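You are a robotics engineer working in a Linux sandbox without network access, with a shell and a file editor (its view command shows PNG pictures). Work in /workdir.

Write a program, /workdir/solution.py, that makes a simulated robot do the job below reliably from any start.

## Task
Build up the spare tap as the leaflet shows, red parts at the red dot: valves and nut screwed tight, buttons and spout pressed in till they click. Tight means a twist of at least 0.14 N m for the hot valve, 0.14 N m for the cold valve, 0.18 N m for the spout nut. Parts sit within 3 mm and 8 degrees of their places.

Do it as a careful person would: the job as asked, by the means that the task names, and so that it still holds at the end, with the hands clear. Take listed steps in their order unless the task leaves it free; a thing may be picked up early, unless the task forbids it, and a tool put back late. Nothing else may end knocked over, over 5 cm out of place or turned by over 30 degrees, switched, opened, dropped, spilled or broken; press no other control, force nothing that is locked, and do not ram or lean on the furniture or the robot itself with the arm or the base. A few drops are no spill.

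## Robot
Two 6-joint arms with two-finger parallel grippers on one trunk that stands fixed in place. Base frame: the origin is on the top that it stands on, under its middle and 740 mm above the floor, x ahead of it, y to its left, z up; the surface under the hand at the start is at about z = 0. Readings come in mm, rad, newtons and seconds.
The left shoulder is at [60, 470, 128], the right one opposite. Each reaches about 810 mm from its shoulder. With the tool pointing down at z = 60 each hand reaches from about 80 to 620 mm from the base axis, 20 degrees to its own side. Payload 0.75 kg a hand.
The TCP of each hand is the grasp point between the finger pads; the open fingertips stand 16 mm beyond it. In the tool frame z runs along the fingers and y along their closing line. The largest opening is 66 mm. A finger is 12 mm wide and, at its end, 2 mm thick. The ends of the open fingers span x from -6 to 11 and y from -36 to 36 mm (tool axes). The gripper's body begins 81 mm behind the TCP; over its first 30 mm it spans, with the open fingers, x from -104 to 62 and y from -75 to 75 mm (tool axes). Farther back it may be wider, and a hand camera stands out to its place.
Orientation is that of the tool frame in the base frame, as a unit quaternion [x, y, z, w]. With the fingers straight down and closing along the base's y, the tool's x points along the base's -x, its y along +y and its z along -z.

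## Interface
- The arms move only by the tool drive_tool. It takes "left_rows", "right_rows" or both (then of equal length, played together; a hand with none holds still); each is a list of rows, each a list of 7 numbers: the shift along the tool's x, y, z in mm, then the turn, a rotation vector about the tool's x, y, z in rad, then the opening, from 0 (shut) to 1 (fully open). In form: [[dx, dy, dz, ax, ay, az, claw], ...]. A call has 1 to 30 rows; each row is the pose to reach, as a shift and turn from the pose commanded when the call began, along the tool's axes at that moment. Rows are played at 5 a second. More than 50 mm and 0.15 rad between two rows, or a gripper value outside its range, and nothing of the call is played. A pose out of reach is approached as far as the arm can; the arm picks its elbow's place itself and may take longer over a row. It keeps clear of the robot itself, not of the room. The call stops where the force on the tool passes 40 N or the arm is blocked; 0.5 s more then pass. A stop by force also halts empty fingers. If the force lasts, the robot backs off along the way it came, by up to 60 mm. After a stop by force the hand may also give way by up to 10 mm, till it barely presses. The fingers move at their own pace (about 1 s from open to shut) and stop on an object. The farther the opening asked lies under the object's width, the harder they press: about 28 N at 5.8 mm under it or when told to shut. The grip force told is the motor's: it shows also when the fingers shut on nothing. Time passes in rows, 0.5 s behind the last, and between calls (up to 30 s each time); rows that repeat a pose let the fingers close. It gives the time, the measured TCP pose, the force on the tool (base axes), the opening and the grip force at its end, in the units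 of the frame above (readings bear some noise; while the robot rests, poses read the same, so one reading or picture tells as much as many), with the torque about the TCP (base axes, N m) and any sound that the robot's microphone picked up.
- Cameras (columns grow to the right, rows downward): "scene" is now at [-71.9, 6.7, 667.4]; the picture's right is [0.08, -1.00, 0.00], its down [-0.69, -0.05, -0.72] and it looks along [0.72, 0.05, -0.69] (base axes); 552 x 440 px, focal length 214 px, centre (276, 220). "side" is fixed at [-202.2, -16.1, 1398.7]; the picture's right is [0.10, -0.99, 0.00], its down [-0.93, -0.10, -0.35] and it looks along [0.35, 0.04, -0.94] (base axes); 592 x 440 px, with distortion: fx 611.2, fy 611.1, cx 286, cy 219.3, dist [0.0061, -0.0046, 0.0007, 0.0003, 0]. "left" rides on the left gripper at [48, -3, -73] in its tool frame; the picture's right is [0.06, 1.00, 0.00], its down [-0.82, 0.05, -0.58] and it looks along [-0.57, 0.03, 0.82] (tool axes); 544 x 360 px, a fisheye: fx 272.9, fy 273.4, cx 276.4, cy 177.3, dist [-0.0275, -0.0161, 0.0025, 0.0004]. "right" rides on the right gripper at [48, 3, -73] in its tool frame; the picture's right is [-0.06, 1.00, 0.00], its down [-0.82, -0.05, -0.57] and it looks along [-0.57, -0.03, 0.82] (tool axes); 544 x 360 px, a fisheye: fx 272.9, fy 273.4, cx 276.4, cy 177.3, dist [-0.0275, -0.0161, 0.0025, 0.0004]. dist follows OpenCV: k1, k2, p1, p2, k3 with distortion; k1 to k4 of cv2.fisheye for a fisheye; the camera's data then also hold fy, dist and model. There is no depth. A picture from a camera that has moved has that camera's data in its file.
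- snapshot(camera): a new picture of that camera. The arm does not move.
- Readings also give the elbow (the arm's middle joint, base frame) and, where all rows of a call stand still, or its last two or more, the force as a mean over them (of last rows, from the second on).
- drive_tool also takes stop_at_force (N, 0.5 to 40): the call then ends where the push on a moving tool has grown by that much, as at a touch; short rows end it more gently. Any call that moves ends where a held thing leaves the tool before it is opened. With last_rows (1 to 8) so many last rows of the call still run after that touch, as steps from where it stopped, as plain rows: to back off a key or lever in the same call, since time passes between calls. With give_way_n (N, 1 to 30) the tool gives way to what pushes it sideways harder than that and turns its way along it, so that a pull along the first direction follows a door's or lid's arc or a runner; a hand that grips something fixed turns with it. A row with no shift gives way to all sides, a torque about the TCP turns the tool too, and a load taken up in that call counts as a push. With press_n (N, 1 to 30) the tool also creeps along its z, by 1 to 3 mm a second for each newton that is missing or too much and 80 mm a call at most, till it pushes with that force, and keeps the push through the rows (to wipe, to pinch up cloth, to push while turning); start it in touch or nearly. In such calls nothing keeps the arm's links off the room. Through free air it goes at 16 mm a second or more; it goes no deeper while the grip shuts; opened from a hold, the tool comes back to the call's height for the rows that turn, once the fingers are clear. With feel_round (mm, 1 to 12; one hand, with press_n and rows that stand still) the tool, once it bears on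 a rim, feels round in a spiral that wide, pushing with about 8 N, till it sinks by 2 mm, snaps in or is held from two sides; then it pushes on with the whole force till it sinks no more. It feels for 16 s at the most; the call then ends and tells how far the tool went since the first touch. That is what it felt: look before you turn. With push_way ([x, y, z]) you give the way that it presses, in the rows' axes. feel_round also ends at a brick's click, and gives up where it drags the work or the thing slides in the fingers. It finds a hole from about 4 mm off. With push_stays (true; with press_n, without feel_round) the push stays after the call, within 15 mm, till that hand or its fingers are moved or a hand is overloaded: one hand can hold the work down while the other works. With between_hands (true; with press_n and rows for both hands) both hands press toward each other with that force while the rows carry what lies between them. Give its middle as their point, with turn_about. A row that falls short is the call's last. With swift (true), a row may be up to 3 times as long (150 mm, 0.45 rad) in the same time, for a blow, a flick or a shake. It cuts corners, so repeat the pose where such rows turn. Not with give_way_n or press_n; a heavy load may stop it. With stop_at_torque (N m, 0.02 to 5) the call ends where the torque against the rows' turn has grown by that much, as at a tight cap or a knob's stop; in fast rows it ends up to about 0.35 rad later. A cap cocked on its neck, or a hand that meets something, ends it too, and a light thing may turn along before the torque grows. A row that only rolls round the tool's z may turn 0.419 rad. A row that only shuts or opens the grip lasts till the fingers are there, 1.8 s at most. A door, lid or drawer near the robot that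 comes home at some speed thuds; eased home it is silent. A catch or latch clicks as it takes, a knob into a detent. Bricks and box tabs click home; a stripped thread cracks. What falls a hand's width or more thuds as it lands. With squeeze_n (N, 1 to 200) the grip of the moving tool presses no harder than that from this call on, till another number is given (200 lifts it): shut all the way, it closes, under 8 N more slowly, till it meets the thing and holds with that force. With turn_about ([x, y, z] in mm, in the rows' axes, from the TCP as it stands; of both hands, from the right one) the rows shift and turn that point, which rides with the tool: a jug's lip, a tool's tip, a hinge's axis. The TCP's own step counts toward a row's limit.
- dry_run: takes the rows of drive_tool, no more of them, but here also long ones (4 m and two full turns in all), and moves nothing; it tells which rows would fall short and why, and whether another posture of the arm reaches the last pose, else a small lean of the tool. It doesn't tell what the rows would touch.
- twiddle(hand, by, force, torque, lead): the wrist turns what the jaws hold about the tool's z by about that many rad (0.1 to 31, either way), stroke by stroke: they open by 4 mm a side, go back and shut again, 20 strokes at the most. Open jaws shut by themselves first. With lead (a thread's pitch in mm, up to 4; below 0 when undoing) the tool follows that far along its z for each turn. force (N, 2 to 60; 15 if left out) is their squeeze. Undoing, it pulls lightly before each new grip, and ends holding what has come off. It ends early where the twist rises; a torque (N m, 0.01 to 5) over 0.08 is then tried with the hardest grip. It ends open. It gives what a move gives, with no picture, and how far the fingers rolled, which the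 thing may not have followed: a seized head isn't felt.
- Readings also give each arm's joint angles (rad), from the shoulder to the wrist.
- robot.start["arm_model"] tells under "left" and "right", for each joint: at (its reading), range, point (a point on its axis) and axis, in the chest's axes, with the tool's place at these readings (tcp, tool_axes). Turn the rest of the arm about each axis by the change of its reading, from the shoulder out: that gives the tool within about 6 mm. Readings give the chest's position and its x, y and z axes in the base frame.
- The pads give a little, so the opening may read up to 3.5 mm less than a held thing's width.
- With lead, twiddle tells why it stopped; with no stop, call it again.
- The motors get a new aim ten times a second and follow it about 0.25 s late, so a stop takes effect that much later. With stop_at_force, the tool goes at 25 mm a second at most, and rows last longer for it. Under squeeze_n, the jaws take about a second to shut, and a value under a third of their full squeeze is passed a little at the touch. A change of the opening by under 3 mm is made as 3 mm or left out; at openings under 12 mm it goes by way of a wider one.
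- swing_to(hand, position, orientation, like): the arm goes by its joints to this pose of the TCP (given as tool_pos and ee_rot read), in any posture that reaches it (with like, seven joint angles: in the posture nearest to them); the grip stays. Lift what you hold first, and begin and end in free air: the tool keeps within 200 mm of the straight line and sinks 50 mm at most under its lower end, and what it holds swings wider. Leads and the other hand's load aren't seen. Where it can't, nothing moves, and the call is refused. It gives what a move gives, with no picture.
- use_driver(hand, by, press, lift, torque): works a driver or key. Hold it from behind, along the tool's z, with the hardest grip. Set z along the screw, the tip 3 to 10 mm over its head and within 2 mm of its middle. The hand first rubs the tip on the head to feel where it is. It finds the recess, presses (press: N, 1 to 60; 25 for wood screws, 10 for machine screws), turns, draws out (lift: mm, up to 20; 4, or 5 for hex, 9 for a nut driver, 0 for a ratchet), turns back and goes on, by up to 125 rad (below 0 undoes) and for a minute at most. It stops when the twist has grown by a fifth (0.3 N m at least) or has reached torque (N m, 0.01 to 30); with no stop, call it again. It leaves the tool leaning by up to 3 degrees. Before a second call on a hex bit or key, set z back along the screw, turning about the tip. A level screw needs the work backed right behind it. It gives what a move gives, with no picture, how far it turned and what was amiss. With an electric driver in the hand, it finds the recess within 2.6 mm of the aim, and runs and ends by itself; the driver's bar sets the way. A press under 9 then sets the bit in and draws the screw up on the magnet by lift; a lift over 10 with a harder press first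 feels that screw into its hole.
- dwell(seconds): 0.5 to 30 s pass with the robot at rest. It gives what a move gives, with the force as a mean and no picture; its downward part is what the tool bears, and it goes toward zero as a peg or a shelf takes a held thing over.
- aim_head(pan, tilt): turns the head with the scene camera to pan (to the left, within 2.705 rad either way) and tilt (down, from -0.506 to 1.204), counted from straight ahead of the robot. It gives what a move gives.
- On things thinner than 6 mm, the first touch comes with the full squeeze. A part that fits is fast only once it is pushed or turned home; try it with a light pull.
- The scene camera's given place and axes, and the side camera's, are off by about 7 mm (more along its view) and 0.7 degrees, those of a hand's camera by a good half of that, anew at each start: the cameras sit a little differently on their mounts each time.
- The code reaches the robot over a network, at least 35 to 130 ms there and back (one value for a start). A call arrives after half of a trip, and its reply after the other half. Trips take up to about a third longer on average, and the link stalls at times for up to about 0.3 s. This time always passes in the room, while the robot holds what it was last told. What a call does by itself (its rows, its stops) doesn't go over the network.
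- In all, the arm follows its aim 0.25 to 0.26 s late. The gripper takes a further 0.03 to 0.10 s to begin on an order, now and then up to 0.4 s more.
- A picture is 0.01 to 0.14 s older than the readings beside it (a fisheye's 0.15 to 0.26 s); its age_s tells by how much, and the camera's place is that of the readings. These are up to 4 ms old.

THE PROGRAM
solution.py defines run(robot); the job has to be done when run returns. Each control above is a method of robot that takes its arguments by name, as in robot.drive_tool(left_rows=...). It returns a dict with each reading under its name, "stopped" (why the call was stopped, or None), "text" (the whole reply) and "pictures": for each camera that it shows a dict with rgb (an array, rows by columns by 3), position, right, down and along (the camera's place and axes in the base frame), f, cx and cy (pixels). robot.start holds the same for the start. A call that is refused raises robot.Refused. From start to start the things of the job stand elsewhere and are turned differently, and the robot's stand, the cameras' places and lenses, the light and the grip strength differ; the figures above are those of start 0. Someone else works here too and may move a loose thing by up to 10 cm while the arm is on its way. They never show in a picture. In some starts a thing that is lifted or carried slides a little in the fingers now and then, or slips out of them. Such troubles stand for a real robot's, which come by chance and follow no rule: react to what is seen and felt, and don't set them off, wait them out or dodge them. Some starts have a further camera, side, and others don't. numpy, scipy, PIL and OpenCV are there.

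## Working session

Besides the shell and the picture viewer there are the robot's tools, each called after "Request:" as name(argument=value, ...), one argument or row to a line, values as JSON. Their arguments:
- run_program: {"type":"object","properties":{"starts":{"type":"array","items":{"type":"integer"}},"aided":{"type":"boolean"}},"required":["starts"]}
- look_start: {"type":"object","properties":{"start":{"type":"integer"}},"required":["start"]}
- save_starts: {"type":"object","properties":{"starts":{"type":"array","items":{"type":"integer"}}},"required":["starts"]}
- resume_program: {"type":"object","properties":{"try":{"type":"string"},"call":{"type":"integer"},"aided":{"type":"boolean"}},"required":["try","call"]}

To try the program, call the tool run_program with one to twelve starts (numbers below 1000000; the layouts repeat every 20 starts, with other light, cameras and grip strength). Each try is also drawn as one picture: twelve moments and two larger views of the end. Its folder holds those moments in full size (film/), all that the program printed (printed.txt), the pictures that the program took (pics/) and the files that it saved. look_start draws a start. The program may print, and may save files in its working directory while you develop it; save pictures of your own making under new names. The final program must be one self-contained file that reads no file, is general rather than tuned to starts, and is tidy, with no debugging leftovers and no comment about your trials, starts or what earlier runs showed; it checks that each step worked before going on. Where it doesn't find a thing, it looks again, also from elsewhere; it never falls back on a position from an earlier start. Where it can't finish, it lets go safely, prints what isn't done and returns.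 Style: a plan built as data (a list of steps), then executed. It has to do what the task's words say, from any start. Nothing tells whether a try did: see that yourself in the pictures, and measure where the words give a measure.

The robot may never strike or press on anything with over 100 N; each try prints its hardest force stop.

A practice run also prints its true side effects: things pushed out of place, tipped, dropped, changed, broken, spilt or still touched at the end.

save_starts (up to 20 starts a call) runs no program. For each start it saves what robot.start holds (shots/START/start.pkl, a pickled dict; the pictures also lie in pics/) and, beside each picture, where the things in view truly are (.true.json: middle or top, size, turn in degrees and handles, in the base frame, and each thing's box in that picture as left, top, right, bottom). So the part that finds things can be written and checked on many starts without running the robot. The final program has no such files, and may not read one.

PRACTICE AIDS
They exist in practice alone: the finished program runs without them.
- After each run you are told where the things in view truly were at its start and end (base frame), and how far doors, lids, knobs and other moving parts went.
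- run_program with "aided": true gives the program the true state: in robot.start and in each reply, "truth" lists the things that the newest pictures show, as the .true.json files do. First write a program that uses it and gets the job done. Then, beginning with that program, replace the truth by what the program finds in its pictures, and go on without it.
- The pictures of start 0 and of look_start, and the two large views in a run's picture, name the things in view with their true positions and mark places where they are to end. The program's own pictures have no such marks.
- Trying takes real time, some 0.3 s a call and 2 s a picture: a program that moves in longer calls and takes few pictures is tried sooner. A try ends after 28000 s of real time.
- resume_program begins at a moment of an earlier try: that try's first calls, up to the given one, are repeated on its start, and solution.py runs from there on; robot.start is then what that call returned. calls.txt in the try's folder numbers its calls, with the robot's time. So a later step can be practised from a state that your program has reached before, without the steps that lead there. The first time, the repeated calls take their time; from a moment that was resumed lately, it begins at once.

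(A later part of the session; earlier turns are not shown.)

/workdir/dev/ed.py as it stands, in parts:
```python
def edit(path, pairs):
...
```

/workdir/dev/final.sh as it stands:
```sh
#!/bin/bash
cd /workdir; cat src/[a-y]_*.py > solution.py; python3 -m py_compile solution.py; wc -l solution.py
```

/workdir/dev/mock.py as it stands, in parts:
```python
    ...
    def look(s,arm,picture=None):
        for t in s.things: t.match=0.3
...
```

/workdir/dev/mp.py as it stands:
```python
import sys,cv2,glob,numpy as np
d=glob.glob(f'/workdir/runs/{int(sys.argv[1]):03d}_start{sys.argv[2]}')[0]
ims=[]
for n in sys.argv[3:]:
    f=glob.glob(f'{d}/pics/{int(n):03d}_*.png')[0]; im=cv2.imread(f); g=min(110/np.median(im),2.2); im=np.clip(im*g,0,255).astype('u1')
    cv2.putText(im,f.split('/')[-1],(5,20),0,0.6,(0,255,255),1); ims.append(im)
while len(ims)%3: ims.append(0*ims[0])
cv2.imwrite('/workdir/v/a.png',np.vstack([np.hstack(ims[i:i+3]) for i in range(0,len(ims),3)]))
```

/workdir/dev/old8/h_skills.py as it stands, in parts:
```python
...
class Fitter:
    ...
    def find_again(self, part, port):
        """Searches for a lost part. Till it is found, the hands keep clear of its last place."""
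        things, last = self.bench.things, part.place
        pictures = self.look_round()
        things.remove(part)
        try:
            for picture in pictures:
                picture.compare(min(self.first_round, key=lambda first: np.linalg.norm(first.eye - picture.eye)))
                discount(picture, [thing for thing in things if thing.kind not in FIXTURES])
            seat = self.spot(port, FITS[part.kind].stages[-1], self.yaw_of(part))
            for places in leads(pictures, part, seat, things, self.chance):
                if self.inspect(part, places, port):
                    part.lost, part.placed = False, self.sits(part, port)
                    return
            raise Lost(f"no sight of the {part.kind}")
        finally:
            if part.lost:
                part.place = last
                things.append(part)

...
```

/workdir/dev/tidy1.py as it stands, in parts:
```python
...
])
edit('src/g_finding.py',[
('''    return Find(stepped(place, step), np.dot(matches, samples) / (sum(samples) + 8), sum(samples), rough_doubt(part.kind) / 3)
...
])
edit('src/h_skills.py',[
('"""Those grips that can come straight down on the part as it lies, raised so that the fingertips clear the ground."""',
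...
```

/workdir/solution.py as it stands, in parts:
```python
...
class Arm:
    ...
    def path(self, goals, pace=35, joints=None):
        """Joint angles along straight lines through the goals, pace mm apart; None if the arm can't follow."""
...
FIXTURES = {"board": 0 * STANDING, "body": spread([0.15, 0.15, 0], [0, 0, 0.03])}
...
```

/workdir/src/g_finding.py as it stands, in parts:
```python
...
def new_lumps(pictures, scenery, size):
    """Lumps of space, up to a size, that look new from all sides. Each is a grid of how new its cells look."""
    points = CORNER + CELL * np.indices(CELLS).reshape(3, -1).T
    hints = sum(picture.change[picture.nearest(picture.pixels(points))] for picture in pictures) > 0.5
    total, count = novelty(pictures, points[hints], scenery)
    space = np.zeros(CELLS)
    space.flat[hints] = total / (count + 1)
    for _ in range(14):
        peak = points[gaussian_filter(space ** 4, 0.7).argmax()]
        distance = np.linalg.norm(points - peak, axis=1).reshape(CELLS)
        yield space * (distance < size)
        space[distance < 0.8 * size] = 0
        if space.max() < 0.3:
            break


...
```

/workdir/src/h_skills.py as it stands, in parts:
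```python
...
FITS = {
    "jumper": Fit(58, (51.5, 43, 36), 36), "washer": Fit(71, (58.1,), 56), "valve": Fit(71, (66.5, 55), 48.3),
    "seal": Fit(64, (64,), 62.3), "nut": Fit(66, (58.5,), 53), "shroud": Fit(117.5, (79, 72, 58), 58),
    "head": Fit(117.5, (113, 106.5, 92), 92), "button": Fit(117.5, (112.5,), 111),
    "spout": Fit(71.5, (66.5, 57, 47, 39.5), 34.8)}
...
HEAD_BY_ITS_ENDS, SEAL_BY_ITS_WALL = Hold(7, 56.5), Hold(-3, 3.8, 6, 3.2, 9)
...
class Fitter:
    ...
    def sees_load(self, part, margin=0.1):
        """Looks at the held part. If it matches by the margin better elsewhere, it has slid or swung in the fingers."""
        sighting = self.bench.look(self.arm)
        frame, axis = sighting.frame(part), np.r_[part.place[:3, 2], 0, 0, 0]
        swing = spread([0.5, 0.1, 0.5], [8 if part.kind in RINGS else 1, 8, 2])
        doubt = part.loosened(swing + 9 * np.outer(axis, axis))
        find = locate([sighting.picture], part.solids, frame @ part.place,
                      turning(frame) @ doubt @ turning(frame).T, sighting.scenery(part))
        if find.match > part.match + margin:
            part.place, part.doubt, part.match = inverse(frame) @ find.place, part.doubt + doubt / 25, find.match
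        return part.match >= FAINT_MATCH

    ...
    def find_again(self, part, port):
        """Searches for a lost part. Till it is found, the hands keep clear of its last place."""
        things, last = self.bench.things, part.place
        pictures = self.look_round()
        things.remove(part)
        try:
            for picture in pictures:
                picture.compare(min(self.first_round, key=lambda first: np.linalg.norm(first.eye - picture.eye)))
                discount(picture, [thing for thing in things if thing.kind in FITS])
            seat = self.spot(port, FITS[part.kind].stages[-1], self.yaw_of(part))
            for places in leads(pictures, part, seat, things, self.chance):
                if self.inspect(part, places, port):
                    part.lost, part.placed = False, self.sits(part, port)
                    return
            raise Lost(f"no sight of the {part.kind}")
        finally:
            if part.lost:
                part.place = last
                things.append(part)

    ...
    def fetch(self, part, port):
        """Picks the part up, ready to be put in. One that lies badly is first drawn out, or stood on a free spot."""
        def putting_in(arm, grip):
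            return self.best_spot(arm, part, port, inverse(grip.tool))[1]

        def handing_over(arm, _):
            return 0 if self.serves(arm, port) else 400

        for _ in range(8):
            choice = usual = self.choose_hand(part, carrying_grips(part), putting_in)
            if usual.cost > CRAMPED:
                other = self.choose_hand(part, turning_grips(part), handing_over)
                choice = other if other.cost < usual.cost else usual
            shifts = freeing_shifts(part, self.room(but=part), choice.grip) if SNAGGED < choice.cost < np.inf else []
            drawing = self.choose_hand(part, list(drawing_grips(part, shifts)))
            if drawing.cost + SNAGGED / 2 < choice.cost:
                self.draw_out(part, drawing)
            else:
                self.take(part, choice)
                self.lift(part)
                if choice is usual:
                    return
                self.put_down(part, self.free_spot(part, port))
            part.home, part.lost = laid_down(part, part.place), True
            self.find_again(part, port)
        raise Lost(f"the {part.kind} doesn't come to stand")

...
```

```bash
cd /workdir; python3 - <<'E'
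import sys; sys.path.insert(0,'dev'); from ed import edit
edit('src/g_finding.py',[("    for _ in range(14):\n        peak","    for _ in range(8):\n        peak")])
edit('src/h_skills.py',[("if thing.kind in FITS])","if thing.kind not in FIXTURES])"),
("""        sighting = self.bench.look(self.arm)
        frame, axis =""","""        sighting = self.bench.look(self.arm)
        if self.grip.hold == SEAL_BY_ITS_WALL:  # it is pinched out of shape
            return self.arm.width > 1
        frame, axis ="""),
])
E
dev/final.sh; python3 dev/unused.py; awk 'length>120{print FILENAME": "FNR}' solution.py; grep -n -i "debug\|trial\|start [0-9]\|pickle\|open(\|truth" solution.py; sed -n 1,30p solution.py; cd dev; export OMP_NUM_THREADS=1 OPENBLAS_NUM_THREADS=1; python3 mock.py 31; (timeout 280 python3 w6.py nut 4 > /tmp/w6b.txt 2>&1 &); timeout 280 python3 w6.py head 4;  cat /tmp/w6b.txt
```

```text
2277 solution.py
arg edges spacing
arg handing_over _
"""Builds up the spare tap as its leaflet shows.

The steps are listed in PLAN at the end of the file. The head's camera finds the board; the hands'
cameras find the parts by fitting their shapes to the edges in the pictures. Each such picture also
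tells where the hand truly is, since the soft joints' readings don't. One hand works at a time while
the other rests. Each step ends with a check by sight, feel or sound; after a setback the hand backs
off, the part is searched for if need be, and the step is tried again.
"""

from collections import namedtuple
from itertools import product

import cv2
import numpy as np
from scipy.linalg import block_diag
from scipy.ndimage import gaussian_filter, gaussian_filter1d, map_coordinates
from scipy.spatial import ConvexHull, cKDTree
from scipy.spatial.transform import Rotation

# ---------------------------------------------------------------------------
# Poses: 4 x 4 matrices, in mm
# ---------------------------------------------------------------------------

X, Y, Z = np.eye(3)


def rot(vector):
    return cv2.Rodrigues(np.array(vector, float))[0]


0l infl 0r infl 2r infl 2l infl 0l infl 0r infl 2l infl 4l infl 66r infl 0l infl 2l infl 5r infl 0r infl 0l infl 38r infl 40l 137l ok
0 at[ -3. 250.] | 867l own812 [  6. 285.] h-120 t94 | infl 14s
1 at[  -6. -259.] | infl 0s
2 at[ 88. 163.] | infl 0s
3 at[  48. -183.] | 954r own855 [ -95. -174.] h-60 t104 | infl 13s
0 at[ 75. 225.] | 393l own314 [-94. -44.] h-30 t25 | 0r 20s
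```

```bash
cd /workdir; sleep 45; cat /tmp/w6b.txt; cp solution.py dev/final_v2.py
```

```text
0 at[ 75. 225.] | 393l own314 [-94. -44.] h-30 t25 | 0r 20s
1 at[ -80. -187.] | 405r own314 [-92. -42.] h-60 t25 | 0r 14s
2 at[ 60. 205.] | 383l own314 [-94. -44.] h-30 t25 | 0r 20s
```

Request:
run_program(
  starts=[205,210,212,214],
)

```text
start 205: the program ran to its end; ended at 1218 s after 708 calls; force stops 0; side effects: none; picture: runs/077_start205/film.png
truly, at the start (base frame, mm): valve jumper middle [173.0, 140.0, 42.0], turned -90.0 degrees; fibre washer middle [173.0, 80.0, 35.0], turned -90.0 degrees; valve shroud middle [318.0, 145.0, 41.0], turned -90.0 degrees; cross head middle [288.0, 240.0, 33.0], turned -110.0 degrees; valve jumper middle [173.0, -180.0, 42.0], turned -90.0 degrees; fibre washer middle [173.0, -120.0, 35.0], turned -90.0 degrees; valve shroud middle [318.0, -185.0, 41.0], turned -90.0 degrees; cross head middle [288.0, -280.0, 33.0], turned -70.0 degrees; spout seal middle [173.0, 15.0, 36.0], turned -90.0 degrees; hot valve middle [248.0, 155.0, 60.0], turned -90.0 degrees; index button middle [203.0, 225.0, 30.0], turned -90.0 degrees; cold valve middle [248.0, -195.0, 60.0], turned -90.0 degrees; index button middle [203.0, -265.0, 30.0], turned -90.0 degrees; spout nut middle [173.0, -55.0, 33.0], turned -90.0 degrees; swan neck spout middle [375.0, -205.0, 117.0], turned -180.0 degrees; mixer body middle [300.0, -20.0, 56.0], turned -90.0 degrees
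truly, at the end (base frame, mm): valve jumper middle [273.0, 56.0, 78.0], turned -80.0 degrees; fibre washer middle [272.0, 55.0, 81.0], turned -67.0 degrees; valve shroud middle [272.0, 56.0, 99.0], turned -75.0 degrees; cross head middle [272.0, 55.0, 125.0], turned -87.0 degrees; valve jumper middle [272.0, -95.0, 78.0], turned -104.0 degrees; fibre washer middle [273.0, -95.0, 81.0], turned -118.0 degrees; valve shroud middle [273.0, -96.0, 99.0], turned -149.0 degrees; cross head middle [272.0, -95.0, 125.0], turned 0.0 degrees; spout seal middle [273.0, -20.0, 88.0], turned -105.0 degrees; hot valve middle [273.0, 55.0, 106.0], turned -100.0 degrees; index button middle [273.0, 55.0, 141.0], turned -120.0 degrees; cold valve middle [273.0, -95.0, 106.0], turned -74.0 degrees; index button middle [273.0, -95.0, 141.0], turned -89.0 degrees; spout nut middle [273.0, -20.0, 84.0], turned 138.0 degrees; swan neck spout middle [217.0, -19.0, 153.0], turned -91.0 degrees; mixer leaflet middle [531.0, 225.0, 133.0], turned -90.0 degrees
jumper into the hot port: the jumper isn't where it was
The tap is built.

start 210: the program ran to its end; ended at 1028 s after 620 calls; force stops 0; side effects: none; picture: runs/077_start210/film.png
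truly, at the start (base frame, mm): valve jumper middle [273.0, 140.0, 42.0], turned -90.0 degrees; fibre washer middle [273.0, 80.0, 35.0], turned -90.0 degrees; valve shroud middle [418.0, 145.0, 41.0], turned -90.0 degrees; cross head middle [388.0, 240.0, 33.0], turned -110.0 degrees; valve jumper middle [273.0, -180.0, 42.0], turned -90.0 degrees; fibre washer middle [273.0, -120.0, 35.0], turned -90.0 degrees; valve shroud middle [418.0, -185.0, 41.0], turned -90.0 degrees; cross head middle [388.0, -280.0, 33.0], turned -70.0 degrees; spout seal middle [273.0, 15.0, 36.0], turned -90.0 degrees; hot valve middle [348.0, 155.0, 60.0], turned -90.0 degrees; index button middle [303.0, 225.0, 30.0], turned -90.0 degrees; cold valve middle [348.0, -195.0, 60.0], turned -90.0 degrees; index button middle [303.0, -265.0, 30.0], turned -90.0 degrees; spout nut middle [273.0, -55.0, 33.0], turned -90.0 degrees; swan neck spout middle [475.0, -205.0, 117.0], turned -180.0 degrees; mixer body middle [400.0, -20.0, 56.0], turned -90.0 degrees
truly, at the end (base frame, mm): valve jumper middle [373.0, 55.0, 78.0], turned -75.0 degrees; fibre washer middle [372.0, 55.0, 81.0], turned -75.0 degrees; valve shroud middle [372.0, 56.0, 99.0], turned -106.0 degrees; cross head middle [372.0, 55.0, 125.0], turned -90.0 degrees; valve jumper middle [373.0, -95.0, 78.0], turned -90.0 degrees; fibre washer middle [372.0, -96.0, 81.0], turned -124.0 degrees; valve shroud middle [373.0, -96.0, 99.0], turned -104.0 degrees; cross head middle [372.0, -96.0, 125.0], turned -1.0 degrees; spout seal middle [373.0, -20.0, 88.0], turned -105.0 degrees; hot valve middle [373.0, 55.0, 106.0], turned -105.0 degrees; index button middle [373.0, 55.0, 141.0], turned -75.0 degrees; cold valve middle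 [373.0, -95.0, 106.0], turned -75.0 degrees; index button middle [373.0, -95.0, 141.0], turned -45.0 degrees; spout nut middle [373.0, -20.0, 84.0], turned -152.0 degrees; swan neck spout middle [317.0, -21.0, 153.0], turned -90.0 degrees; mixer body middle [399.0, -20.0, 56.0], turned -90.0 degrees
The tap is built.

start 212: the program ran to its end; ended at 1080 s after 635 calls; force stops 0; side effects: none; picture: runs/077_start212/film.png
truly, at the start (base frame, mm): valve jumper middle [173.0, 140.0, 42.0], turned -90.0 degrees; fibre washer middle [173.0, 80.0, 35.0], turned -90.0 degrees; valve shroud middle [318.0, 145.0, 41.0], turned -90.0 degrees; cross head middle [288.0, 240.0, 33.0], turned -110.0 degrees; valve jumper middle [173.0, -180.0, 42.0], turned -90.0 degrees; fibre washer middle [173.0, -120.0, 35.0], turned -90.0 degrees; valve shroud middle [318.0, -185.0, 41.0], turned -90.0 degrees; cross head middle [288.0, -280.0, 33.0], turned -70.0 degrees; spout seal middle [173.0, 15.0, 36.0], turned -90.0 degrees; hot valve middle [248.0, 155.0, 60.0], turned -90.0 degrees; index button middle [203.0, 225.0, 30.0], turned -90.0 degrees; cold valve middle [248.0, -195.0, 60.0], turned -90.0 degrees; index button middle [203.0, -265.0, 30.0], turned -90.0 degrees; spout nut middle [173.0, -55.0, 33.0], turned -90.0 degrees; swan neck spout middle [375.0, -205.0, 117.0], turned 180.0 degrees; mixer body middle [300.0, -20.0, 56.0], turned -90.0 degrees
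truly, at the end (base frame, mm): valve jumper middle [274.0, 55.0, 78.0], turned -76.0 degrees; fibre washer middle [273.0, 54.0, 81.0], turned -67.0 degrees; valve shroud middle [273.0, 55.0, 99.0], turned -121.0 degrees; cross head middle [273.0, 54.0, 125.0], turned -89.0 degrees; valve jumper middle [274.0, -95.0, 78.0], turned -91.0 degrees; fibre washer middle [272.0, -95.0, 81.0], turned -105.0 degrees; valve shroud middle [273.0, -96.0, 99.0], turned -149.0 degrees; cross head middle [272.0, -96.0, 125.0], turned 0.0 degrees; spout seal middle [273.0, -20.0, 88.0], turned -106.0 degrees; hot valve middle [273.0, 54.0, 106.0], turned -102.0 degrees; index button middle [273.0, 54.0, 141.0], turned -75.0 degrees; cold valve middle [273.0, -96.0, 106.0], turned -105.0 degrees; index button middle [273.0, -96.0, 141.0], turned -75.0 degrees; spout nut middle [273.0, -21.0, 84.0], turned -178.0 degrees; swan neck spout middle [217.0, -21.0, 153.0], turned -90.0 degrees; mixer leaflet middle [516.0, 242.0, 133.0], turned -90.0 degrees
The tap is built.

start 214: the program ran to its end; ended at 1169 s after 682 calls; force stops 0; side effects: none; picture: runs/077_start214/film.png
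truly, at the start (base frame, mm): valve jumper middle [273.0, 190.0, 42.0], turned -90.0 degrees; fibre washer middle [273.0, 130.0, 35.0], turned -90.0 degrees; valve shroud middle [418.0, 195.0, 41.0], turned -90.0 degrees; cross head middle [388.0, 290.0, 33.0], turned -110.0 degrees; valve jumper middle [273.0, -130.0, 42.0], turned -90.0 degrees; fibre washer middle [273.0, -70.0, 35.0], turned -90.0 degrees; valve shroud middle [418.0, -135.0, 41.0], turned -90.0 degrees; cross head middle [388.0, -230.0, 33.0], turned -70.0 degrees; spout seal middle [273.0, 65.0, 36.0], turned -90.0 degrees; hot valve middle [348.0, 205.0, 60.0], turned -90.0 degrees; index button middle [303.0, 275.0, 30.0], turned -90.0 degrees; cold valve middle [348.0, -145.0, 60.0], turned -90.0 degrees; index button middle [303.0, -215.0, 30.0], turned -90.0 degrees; spout nut middle [273.0, -5.0, 33.0], turned -90.0 degrees; swan neck spout middle [475.0, -155.0, 117.0], turned -180.0 degrees; mixer body middle [399.0, 30.0, 56.0], turned -90.0 degrees
truly, at the end (base frame, mm): valve jumper middle [374.0, 106.0, 78.0], turned -75.0 degrees; fibre washer middle [373.0, 105.0, 81.0], turned -74.0 degrees; valve shroud middle [373.0, 106.0, 99.0], turned -60.0 degrees; cross head middle [374.0, 105.0, 125.0], turned -88.0 degrees; valve jumper middle [374.0, -45.0, 78.0], turned -105.0 degrees; fibre washer middle [372.0, -45.0, 81.0], turned -119.0 degrees; valve shroud middle [372.0, -44.0, 99.0], turned 46.0 degrees; cross head middle [373.0, -44.0, 125.0], turned 0.0 degrees; spout seal middle [373.0, 31.0, 88.0], turned -76.0 degrees; hot valve middle [374.0, 106.0, 106.0], turned -105.0 degrees; index button middle [374.0, 106.0, 141.0], turned -75.0 degrees; cold valve middle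 [373.0, -44.0, 106.0], turned -75.0 degrees; index button middle [373.0, -44.0, 141.0], turned -90.0 degrees; spout nut middle [373.0, 31.0, 84.0], turned 153.0 degrees; swan neck spout middle [317.0, 31.0, 153.0], turned -90.0 degrees; mixer body middle [400.0, 30.0, 56.0], turned -90.0 degrees
The tap is built.
```

View /workdir/runs/077_start205/film.png

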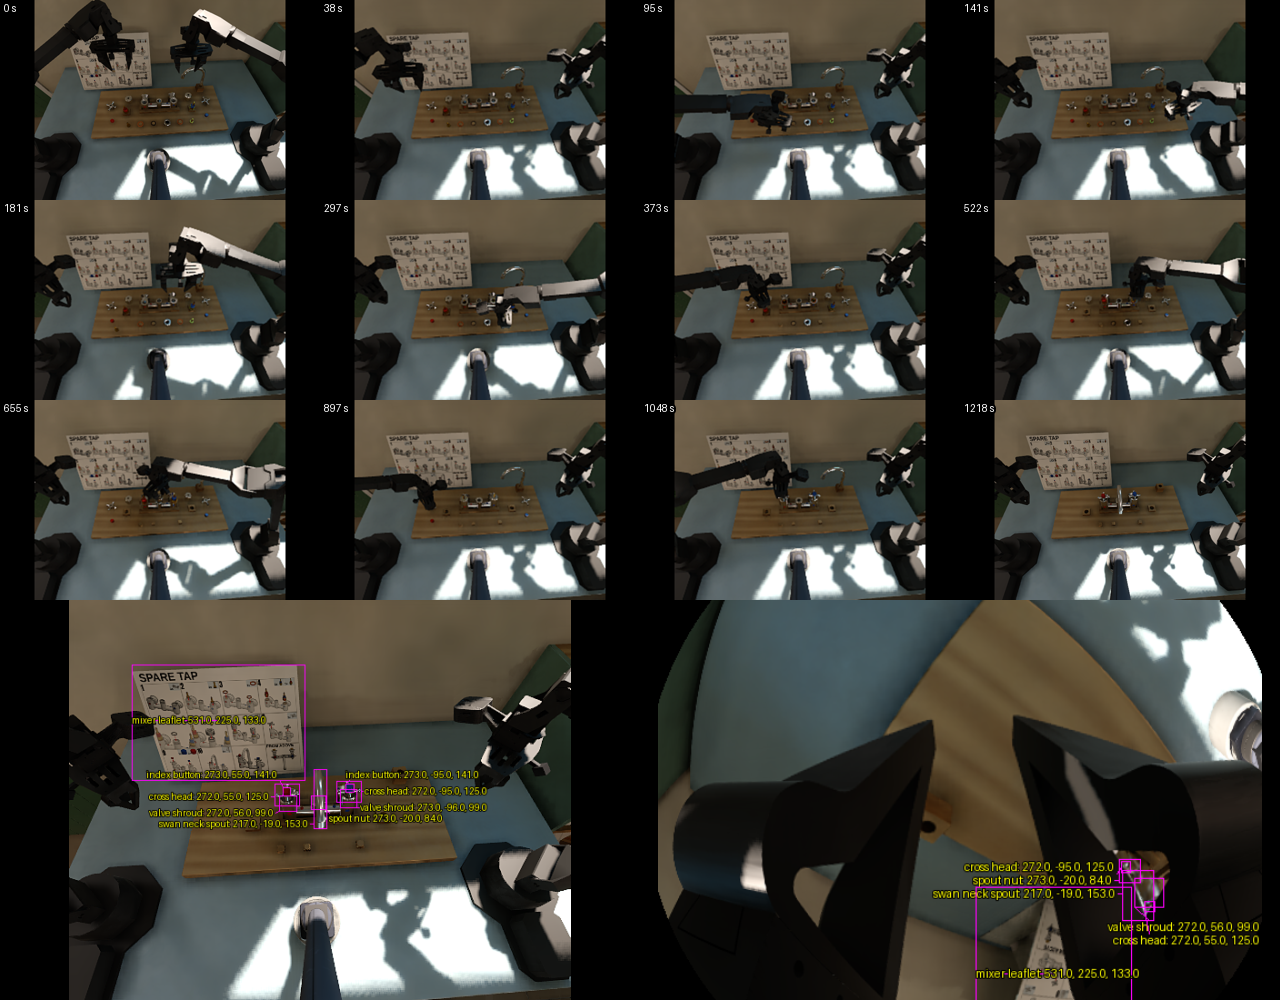

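```bash
cd /workdir; ls runs/077_start205; ls runs/077_start205/film; head -c 600 runs/077_start205/printed.txt
```

```text
calls.txt
film
film.png
pics
printed.txt
solution.py
00_0s.png
01_38s.png
02_95s.png
03_141s.png
04_181s.png
05_297s.png
06_373s.png
07_522s.png
08_655s.png
09_897s.png
10_1048s.png
11_1218s.png
jumper into the hot port: the jumper isn't where it was
The tap is built.
```

Request:
run_program(
  starts=[221,223,228,231,302,406,517,619],
)

```text
start 221: the program ran to its end; ended at 1121 s after 668 calls; force stops 0; side effects: none; picture: runs/078_start221/film.png
truly, at the start (base frame, mm): valve jumper middle [223.0, 140.0, 42.0], turned -90.0 degrees; fibre washer middle [223.0, 80.0, 35.0], turned -90.0 degrees; valve shroud middle [368.0, 145.0, 41.0], turned -90.0 degrees; cross head middle [338.0, 240.0, 33.0], turned -110.0 degrees; valve jumper middle [223.0, -180.0, 42.0], turned -90.0 degrees; fibre washer middle [223.0, -120.0, 35.0], turned -90.0 degrees; valve shroud middle [368.0, -185.0, 41.0], turned -90.0 degrees; cross head middle [338.0, -280.0, 33.0], turned -70.0 degrees; spout seal middle [223.0, 15.0, 36.0], turned -90.0 degrees; hot valve middle [298.0, 155.0, 60.0], turned -90.0 degrees; index button middle [253.0, 225.0, 30.0], turned -90.0 degrees; cold valve middle [298.0, -195.0, 60.0], turned -90.0 degrees; index button middle [253.0, -265.0, 30.0], turned -90.0 degrees; spout nut middle [223.0, -55.0, 33.0], turned -90.0 degrees; swan neck spout middle [425.0, -205.0, 117.0], turned 180.0 degrees; mixer body middle [350.0, -20.0, 56.0], turned -90.0 degrees
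truly, at the end (base frame, mm): valve jumper middle [324.0, 54.0, 78.0], turned -90.0 degrees; fibre washer middle [323.0, 54.0, 81.0], turned -75.0 degrees; valve shroud middle [323.0, 55.0, 99.0], turned -105.0 degrees; cross head middle [324.0, 54.0, 125.0], turned -90.0 degrees; valve jumper middle [322.0, -94.0, 78.0], turned -104.0 degrees; fibre washer middle [322.0, -95.0, 81.0], turned -105.0 degrees; valve shroud middle [323.0, -97.0, 99.0], turned -120.0 degrees; cross head middle [322.0, -96.0, 125.0], turned -2.0 degrees; spout seal middle [323.0, -21.0, 88.0], turned -105.0 degrees; hot valve middle [323.0, 54.0, 106.0], turned -105.0 degrees; index button middle [323.0, 54.0, 141.0], turned -120.0 degrees; cold valve middle [323.0, -96.0, 106.0], turned -75.0 degrees; index button middle [323.0, -96.0, 141.0], turned -106.0 degrees; spout nut middle [323.0, -21.0, 84.0], turned -159.0 degrees; swan neck spout middle [267.0, -20.0, 153.0], turned -90.0 degrees; mixer body middle [349.0, -21.0, 56.0], turned -90.0 degrees
The tap is built.

start 223: the program ran to its end; ended at 1144 s after 659 calls; force stops 0; side effects: none; picture: runs/078_start223/film.png
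truly, at the start (base frame, mm): valve jumper middle [173.0, 140.0, 42.0], turned -90.0 degrees; fibre washer middle [173.0, 80.0, 35.0], turned -90.0 degrees; valve shroud middle [318.0, 145.0, 41.0], turned -90.0 degrees; cross head middle [288.0, 240.0, 33.0], turned -110.0 degrees; valve jumper middle [173.0, -180.0, 42.0], turned -90.0 degrees; fibre washer middle [173.0, -120.0, 35.0], turned -90.0 degrees; valve shroud middle [318.0, -185.0, 41.0], turned -90.0 degrees; cross head middle [288.0, -280.0, 33.0], turned -70.0 degrees; spout seal middle [173.0, 15.0, 36.0], turned -90.0 degrees; hot valve middle [248.0, 155.0, 60.0], turned -90.0 degrees; index button middle [203.0, 225.0, 30.0], turned -90.0 degrees; cold valve middle [248.0, -195.0, 60.0], turned -90.0 degrees; index button middle [203.0, -265.0, 30.0], turned -90.0 degrees; spout nut middle [173.0, -55.0, 33.0], turned -90.0 degrees; swan neck spout middle [375.0, -205.0, 117.0], turned 180.0 degrees; mixer body middle [300.0, -20.0, 56.0], turned -90.0 degrees
truly, at the end (base frame, mm): valve jumper middle [273.0, 55.0, 78.0], turned -76.0 degrees; fibre washer middle [274.0, 54.0, 81.0], turned -58.0 degrees; valve shroud middle [273.0, 55.0, 99.0], turned -137.0 degrees; cross head middle [273.0, 55.0, 125.0], turned -90.0 degrees; valve jumper middle [272.0, -96.0, 78.0], turned -90.0 degrees; fibre washer middle [272.0, -95.0, 81.0], turned -106.0 degrees; valve shroud middle [273.0, -96.0, 99.0], turned -165.0 degrees; cross head middle [272.0, -95.0, 125.0], turned 0.0 degrees; spout seal middle [274.0, -20.0, 88.0], turned -106.0 degrees; hot valve middle [274.0, 54.0, 106.0], turned -102.0 degrees; index button middle [274.0, 54.0, 141.0], turned -91.0 degrees; cold valve middle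 [272.0, -96.0, 106.0], turned -103.0 degrees; index button middle [272.0, -96.0, 141.0], turned -79.0 degrees; spout nut middle [273.0, -21.0, 84.0], turned -151.0 degrees; swan neck spout middle [217.0, -21.0, 153.0], turned -90.0 degrees; mixer body middle [300.0, -21.0, 56.0], turned -90.0 degrees
The tap is built.

start 228: the program ran to its end; ended at 1160 s after 646 calls; force stops 0; side effects: none; picture: runs/078_start228/film.png
truly, at the start (base frame, mm): valve jumper middle [223.0, 90.0, 42.0], turned -90.0 degrees; fibre washer middle [223.0, 30.0, 35.0], turned -90.0 degrees; valve shroud middle [368.0, 95.0, 41.0], turned -90.0 degrees; cross head middle [338.0, 190.0, 33.0], turned -110.0 degrees; valve jumper middle [223.0, -230.0, 42.0], turned -90.0 degrees; fibre washer middle [223.0, -170.0, 35.0], turned -90.0 degrees; valve shroud middle [368.0, -235.0, 41.0], turned -90.0 degrees; cross head middle [338.0, -330.0, 33.0], turned -70.0 degrees; spout seal middle [223.0, -35.0, 36.0], turned -90.0 degrees; hot valve middle [298.0, 105.0, 60.0], turned -90.0 degrees; index button middle [253.0, 175.0, 30.0], turned -90.0 degrees; cold valve middle [298.0, -245.0, 60.0], turned -90.0 degrees; index button middle [253.0, -315.0, 30.0], turned -90.0 degrees; spout nut middle [223.0, -105.0, 33.0], turned -90.0 degrees; swan neck spout middle [425.0, -255.0, 117.0], turned -180.0 degrees; mixer body middle [350.0, -70.0, 56.0], turned -90.0 degrees
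truly, at the end (base frame, mm): valve jumper middle [323.0, 5.0, 78.0], turned -75.0 degrees; fibre washer middle [323.0, 5.0, 81.0], turned -66.0 degrees; valve shroud middle [322.0, 6.0, 99.0], turned -105.0 degrees; cross head middle [323.0, 4.0, 125.0], turned -89.0 degrees; valve jumper middle [323.0, -145.0, 78.0], turned -91.0 degrees; fibre washer middle [322.0, -145.0, 81.0], turned -105.0 degrees; valve shroud middle [322.0, -146.0, 99.0], turned 135.0 degrees; cross head middle [322.0, -146.0, 125.0], turned 0.0 degrees; spout seal middle [323.0, -71.0, 88.0], turned -105.0 degrees; hot valve middle [323.0, 5.0, 106.0], turned -101.0 degrees; index button middle [323.0, 5.0, 141.0], turned -118.0 degrees; cold valve middle [323.0, -145.0, 106.0], turned -75.0 degrees; index button middle [323.0, -145.0, 141.0], turned -105.0 degrees; spout nut middle [323.0, -70.0, 84.0], turned -107.0 degrees; swan neck spout middle [267.0, -67.0, 153.0], turned -94.0 degrees; mixer body middle [349.0, -70.0, 56.0], turned -90.0 degrees
jumper into the hot port: the jumper doesn't show in the fingers
jumper into the cold port: the jumper isn't where it was
The tap is built.

start 231: the program ran to its end; ended at 1680 s after 830 calls; force stops 0; side effects: none; picture: runs/078_start231/film.png
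truly, at the start (base frame, mm): valve jumper middle [273.0, 190.0, 42.0], turned -90.0 degrees; fibre washer middle [273.0, 130.0, 35.0], turned -90.0 degrees; valve shroud middle [418.0, 195.0, 41.0], turned -90.0 degrees; cross head middle [388.0, 290.0, 33.0], turned -110.0 degrees; valve jumper middle [273.0, -130.0, 42.0], turned -90.0 degrees; fibre washer middle [273.0, -70.0, 35.0], turned -90.0 degrees; valve shroud middle [418.0, -135.0, 41.0], turned -90.0 degrees; cross head middle [388.0, -230.0, 33.0], turned -70.0 degrees; spout seal middle [273.0, 65.0, 36.0], turned -90.0 degrees; hot valve middle [348.0, 205.0, 60.0], turned -90.0 degrees; index button middle [303.0, 275.0, 30.0], turned -90.0 degrees; cold valve middle [348.0, -145.0, 60.0], turned -90.0 degrees; index button middle [303.0, -215.0, 30.0], turned -90.0 degrees; spout nut middle [273.0, -5.0, 33.0], turned -90.0 degrees; swan neck spout middle [475.0, -155.0, 117.0], turned 180.0 degrees; mixer body middle [400.0, 30.0, 56.0], turned -90.0 degrees
truly, at the end (base frame, mm): valve jumper middle [372.0, 105.0, 78.0], turned -75.0 degrees; fibre washer middle [372.0, 105.0, 81.0], turned -72.0 degrees; valve shroud middle [372.0, 106.0, 99.0], turned -135.0 degrees; cross head middle [372.0, 106.0, 125.0], turned -89.0 degrees; fibre washer middle [372.0, -44.0, 81.0], turned -104.0 degrees; valve shroud middle [372.0, -44.0, 99.0], turned -58.0 degrees; cross head middle [372.0, -44.0, 125.0], turned -5.0 degrees; spout seal middle [373.0, 31.0, 88.0], turned -60.0 degrees; hot valve middle [373.0, 106.0, 106.0], turned -106.0 degrees; index button middle [373.0, 106.0, 141.0], turned -75.0 degrees; cold valve middle [373.0, -44.0, 106.0], turned -74.0 degrees; index button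 middle [373.0, -44.0, 141.0], turned -107.0 degrees; spout nut middle [373.0, 31.0, 84.0], turned -158.0 degrees; swan neck spout middle [317.0, 31.0, 153.0], turned -90.0 degrees; mixer body middle [399.0, 31.0, 56.0], turned -90.0 degrees; mixer board middle [363.0, 30.0, 30.0], turned -90.0 degrees
spout nut screwed tight: the left arm stopped: stopped in row 8 (left hand): the held thing left the tool; the commanded pose is now the measured one
spout nut screwed tight: the nut isn't where it was
spout nut screwed tight: the left arm stopped: stopped in row 10 (left hand): the held thing left the tool; the commanded pose is now the measured one
spout pressed in: the spout doesn't go in
The tap is built.

start 302: the program ran to its end; ended at 1110 s after 648 calls; force stops 0; side effects: none; picture: runs/078_start302/film.png
truly, at the start (base frame, mm): valve jumper middle [223.0, 140.0, 42.0], turned -90.0 degrees; fibre washer middle [223.0, 80.0, 35.0], turned -90.0 degrees; valve shroud middle [368.0, 145.0, 41.0], turned -90.0 degrees; cross head middle [338.0, 240.0, 33.0], turned -110.0 degrees; valve jumper middle [223.0, -180.0, 42.0], turned -90.0 degrees; fibre washer middle [223.0, -120.0, 35.0], turned -90.0 degrees; valve shroud middle [368.0, -185.0, 41.0], turned -90.0 degrees; cross head middle [338.0, -280.0, 33.0], turned -70.0 degrees; spout seal middle [223.0, 15.0, 36.0], turned -90.0 degrees; hot valve middle [298.0, 155.0, 60.0], turned -90.0 degrees; index button middle [253.0, 225.0, 30.0], turned -90.0 degrees; cold valve middle [298.0, -195.0, 60.0], turned -90.0 degrees; index button middle [253.0, -265.0, 30.0], turned -90.0 degrees; spout nut middle [223.0, -55.0, 33.0], turned -90.0 degrees; swan neck spout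 middle [425.0, -205.0, 117.0], turned 180.0 degrees; mixer body middle [350.0, -20.0, 56.0], turned -90.0 degrees
truly, at the end (base frame, mm): valve jumper middle [323.0, 54.0, 78.0], turned -90.0 degrees; fibre washer middle [322.0, 54.0, 81.0], turned -75.0 degrees; valve shroud middle [323.0, 54.0, 99.0], turned -75.0 degrees; cross head middle [322.0, 54.0, 125.0], turned -88.0 degrees; valve jumper middle [323.0, -95.0, 78.0], turned -105.0 degrees; fibre washer middle [323.0, -96.0, 81.0], turned -123.0 degrees; valve shroud middle [322.0, -95.0, 99.0], turned 120.0 degrees; cross head middle [322.0, -96.0, 125.0], turned 0.0 degrees; spout seal middle [323.0, -20.0, 88.0], turned -105.0 degrees; hot valve middle [323.0, 54.0, 106.0], turned -105.0 degrees; index button middle [323.0, 54.0, 141.0], turned -116.0 degrees; cold valve middle [323.0, -96.0, 106.0], turned -75.0 degrees; index button middle [323.0, -96.0, 141.0], turned -75.0 degrees; spout nut middle [323.0, -21.0, 84.0], turned -151.0 degrees; swan neck spout middle [267.0, -21.0, 153.0], turned -90.0 degrees; mixer body middle [349.0, -21.0, 56.0], turned -90.0 degrees
red button pressed in: the button isn't where it was
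The tap is built.

start 406: the program ran to its end; ended at 1070 s after 649 calls; force stops 0; side effects: none; picture: runs/078_start406/film.png
truly, at the start (base frame, mm): valve jumper middle [223.0, 140.0, 42.0], turned -90.0 degrees; fibre washer middle [223.0, 80.0, 35.0], turned -90.0 degrees; valve shroud middle [368.0, 145.0, 41.0], turned -90.0 degrees; cross head middle [338.0, 240.0, 33.0], turned -110.0 degrees; valve jumper middle [223.0, -180.0, 42.0], turned -90.0 degrees; fibre washer middle [223.0, -120.0, 35.0], turned -90.0 degrees; valve shroud middle [368.0, -185.0, 41.0], turned -90.0 degrees; cross head middle [338.0, -280.0, 33.0], turned -70.0 degrees; spout seal middle [223.0, 15.0, 36.0], turned -90.0 degrees; hot valve middle [298.0, 155.0, 60.0], turned -90.0 degrees; index button middle [253.0, 225.0, 30.0], turned -90.0 degrees; cold valve middle [298.0, -195.0, 60.0], turned -90.0 degrees; index button middle [253.0, -265.0, 30.0], turned -90.0 degrees; spout nut middle [223.0, -55.0, 33.0], turned -90.0 degrees; swan neck spout middle [425.0, -205.0, 117.0], turned 180.0 degrees; mixer body middle [350.0, -20.0, 56.0], turned -90.0 degrees
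truly, at the end (base frame, mm): valve jumper middle [323.0, 54.0, 78.0], turned -47.0 degrees; fibre washer middle [322.0, 54.0, 81.0], turned -75.0 degrees; valve shroud middle [322.0, 55.0, 99.0], turned -120.0 degrees; cross head middle [322.0, 55.0, 125.0], turned -90.0 degrees; valve jumper middle [322.0, -96.0, 78.0], turned -89.0 degrees; fibre washer middle [322.0, -96.0, 81.0], turned -106.0 degrees; valve shroud middle [322.0, -96.0, 99.0], turned -148.0 degrees; cross head middle [322.0, -96.0, 125.0], turned 1.0 degrees; spout seal middle [323.0, -20.0, 88.0], turned -105.0 degrees; hot valve middle [323.0, 55.0, 106.0], turned -101.0 degrees; index button middle [323.0, 55.0, 141.0], turned -76.0 degrees; cold valve middle [322.0, -95.0, 106.0], turned -74.0 degrees; index button middle [322.0, -95.0, 141.0], turned -98.0 degrees; spout nut middle [323.0, -20.0, 84.0], turned 143.0 degrees; swan neck spout middle [266.0, -20.0, 153.0], turned -91.0 degrees; mixer body middle [349.0, -20.0, 56.0], turned -90.0 degrees
The tap is built.

start 517: the program ran to its end; ended at 1274 s after 791 calls; force stops 0; side effects: none; picture: runs/078_start517/film.png
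truly, at the start (base frame, mm): valve jumper middle [223.0, 140.0, 42.0], turned -90.0 degrees; fibre washer middle [223.0, 80.0, 35.0], turned -90.0 degrees; valve shroud middle [368.0, 145.0, 41.0], turned -90.0 degrees; cross head middle [338.0, 240.0, 33.0], turned -110.0 degrees; valve jumper middle [223.0, -180.0, 42.0], turned -90.0 degrees; fibre washer middle [223.0, -120.0, 35.0], turned -90.0 degrees; valve shroud middle [368.0, -185.0, 41.0], turned -90.0 degrees; cross head middle [338.0, -280.0, 33.0], turned -70.0 degrees; spout seal middle [223.0, 15.0, 36.0], turned -90.0 degrees; hot valve middle [298.0, 155.0, 60.0], turned -90.0 degrees; index button middle [253.0, 225.0, 30.0], turned -90.0 degrees; cold valve middle [298.0, -195.0, 60.0], turned -90.0 degrees; index button middle [253.0, -265.0, 30.0], turned -90.0 degrees; spout nut middle [223.0, -55.0, 33.0], turned -90.0 degrees; swan neck spout middle [425.0, -205.0, 117.0], turned -180.0 degrees; mixer body middle [350.0, -20.0, 56.0], turned -90.0 degrees
truly, at the end (base frame, mm): valve jumper middle [324.0, 53.0, 78.0], turned -90.0 degrees; fibre washer middle [323.0, 54.0, 81.0], turned -76.0 degrees; valve shroud middle [323.0, 54.0, 99.0], turned -136.0 degrees; cross head middle [323.0, 55.0, 125.0], turned -90.0 degrees; valve jumper middle [323.0, -96.0, 78.0], turned -106.0 degrees; fibre washer middle [322.0, -95.0, 81.0], turned -75.0 degrees; valve shroud middle [322.0, -95.0, 99.0], turned 120.0 degrees; cross head middle [322.0, -96.0, 125.0], turned -1.0 degrees; spout seal middle [323.0, -20.0, 88.0], turned -107.0 degrees; hot valve middle [323.0, 54.0, 106.0], turned -105.0 degrees; index button middle [323.0, 54.0, 141.0], turned -76.0 degrees; cold valve middle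 [323.0, -96.0, 106.0], turned -75.0 degrees; index button middle [323.0, -96.0, 141.0], turned -90.0 degrees; spout nut middle [323.0, -21.0, 84.0], turned 114.0 degrees; swan neck spout middle [267.0, -21.0, 153.0], turned -90.0 degrees; mixer body middle [349.0, -21.0, 56.0], turned -90.0 degrees
washer onto the cold port: something is in the right hand's way
The tap is built.

start 619: the program ran to its end; ended at 1048 s after 643 calls; force stops 0; side effects: none; picture: runs/078_start619/film.png
truly, at the start (base frame, mm): valve jumper middle [223.0, 140.0, 42.0], turned -90.0 degrees; fibre washer middle [223.0, 80.0, 35.0], turned -90.0 degrees; valve shroud middle [368.0, 145.0, 41.0], turned -90.0 degrees; cross head middle [338.0, 240.0, 33.0], turned -110.0 degrees; valve jumper middle [223.0, -180.0, 42.0], turned -90.0 degrees; fibre washer middle [223.0, -120.0, 35.0], turned -90.0 degrees; valve shroud middle [368.0, -185.0, 41.0], turned -90.0 degrees; cross head middle [338.0, -280.0, 33.0], turned -70.0 degrees; spout seal middle [223.0, 15.0, 36.0], turned -90.0 degrees; hot valve middle [298.0, 155.0, 60.0], turned -90.0 degrees; index button middle [253.0, 225.0, 30.0], turned -90.0 degrees; cold valve middle [298.0, -195.0, 60.0], turned -90.0 degrees; index button middle [253.0, -265.0, 30.0], turned -90.0 degrees; spout nut middle [223.0, -55.0, 33.0], turned -90.0 degrees; swan neck spout middle [425.0, -205.0, 117.0], turned -180.0 degrees; mixer body middle [350.0, -20.0, 56.0], turned -90.0 degrees
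truly, at the end (base frame, mm): valve jumper middle [323.0, 55.0, 78.0], turned -90.0 degrees; fibre washer middle [322.0, 55.0, 81.0], turned -87.0 degrees; valve shroud middle [323.0, 55.0, 99.0], turned -105.0 degrees; cross head middle [323.0, 55.0, 125.0], turned -91.0 degrees; valve jumper middle [322.0, -95.0, 78.0], turned -106.0 degrees; fibre washer middle [322.0, -96.0, 81.0], turned -105.0 degrees; valve shroud middle [323.0, -96.0, 99.0], turned -134.0 degrees; cross head middle [322.0, -96.0, 125.0], turned 0.0 degrees; spout seal middle [323.0, -21.0, 88.0], turned -105.0 degrees; hot valve middle [323.0, 54.0, 106.0], turned -102.0 degrees; index button middle [323.0, 54.0, 141.0], turned -116.0 degrees; cold valve middle [322.0, -96.0, 106.0], turned -76.0 degrees; index button middle [322.0, -96.0, 141.0], turned -105.0 degrees; spout nut middle [323.0, -21.0, 84.0], turned 179.0 degrees; swan neck spout middle [267.0, -19.0, 153.0], turned -91.0 degrees; mixer body middle [349.0, -21.0, 56.0], turned -90.0 degrees
The tap is built.
```

```bash
cd /workdir; ls runs/078_start231/pics | sed -n '1,8p;$p' | tr '\n' ' '; ls runs/078_start231/pics | grep png | sed -n 14,60p | cut -c1-5 | tr '\n' ' '; echo; ls runs/078_start228/pics | grep png | tail -22 | cut -c1-5 | tr '\n' ' '; tail -70 runs/078_start228/calls.txt | awk '{printf "%s:%s%s ", $1,$2,substr($4,1,1)}'
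```

```text
000_left.json 000_left.png 000_right.json 000_right.png 000_scene.json 000_scene.png 000_side.json 000_side.png 863_left.png 032_l 035_l 039_r 041_r 044_r 048_l 050_l 055_l 057_l 060_l 062_l 067_l 070_l 074_r 076_r 081_r 083_r 086_r 088_r 091_r 095_r 098_r 101_r 103_r 106_r 108_r 111_r 113_r 115_r 117_r 121_r 123_r 127_l 129_l 133_l 136_l 138_l 140_l 142_l 149_l 152_l 155_l 157_l 159_l 164_l 166_l 168_l 
583_l 585_l 589_l 591_l 594_l 596_l 598_l 601_l 626_r 628_r 633_r 635_r 637_r 639_r 644_r 649_l 652_r 654_r 662_r 670_r 672_r 674_r 577:1035.1d 578:1041.7d 579:1044.9d 580:1045.0s 581:1047.7d 582:1047.8s 583:1050.0d 584:1050.8d 585:1052.3d 586:1052.4s 587:1055.7d 588:1055.7s 589:1060.7d 590:1060.8s 591:1063.1d 592:1063.2s 593:1065.8d 594:1068.0d 595:1070.2d 596:1072.3d 597:1072.4s 598:1074.1d 599:1076.1d 600:1080.4d 601:1083.8d 602:1083.9s 603:1090.9d 604:1095.1d 605:1095.1s 606:1098.1d 607:1098.1s 608:1100.3d 609:1101.1d 610:1105.5d 611:1106.2d 612:1107.4d 613:1111.6d 614:1111.7s 615:1112.9d 616:1114.5d 617:1115.3d 618:1116.6d 619:1117.8d 620:1119.8d 621:1124.9d 622:1125.0s 623:1131.2d 624:1131.3s 625:1134.0d 626:1134.0s 627:1135.0d 628:1136.5d 629:1138.1d 630:1139.1d 631:1140.1d 632:1141.0d 633:1142.0d 634:1142.9d 635:1143.9d 636:1144.8d 637:1145.8d 638:1146.8d 639:1147.8d 640:1148.8d 641:1149.7d 642:1150.7d 643:1151.6d 644:1152.8d 645:1154.8d 646:1160.2d 
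```

```bash
cd /workdir; python3 dev/mp.py 78 231 91 101 123; cp v/a.png v/b.png; python3 dev/mp.py 78 228 644 649 652 662 670 674; python3 -c "
import cv2,numpy as np
cv2.imwrite('v/a.png',np.vstack([cv2.imread('v/b.png'),cv2.imread('v/a.png')]))"
```

```text
(no output)
```

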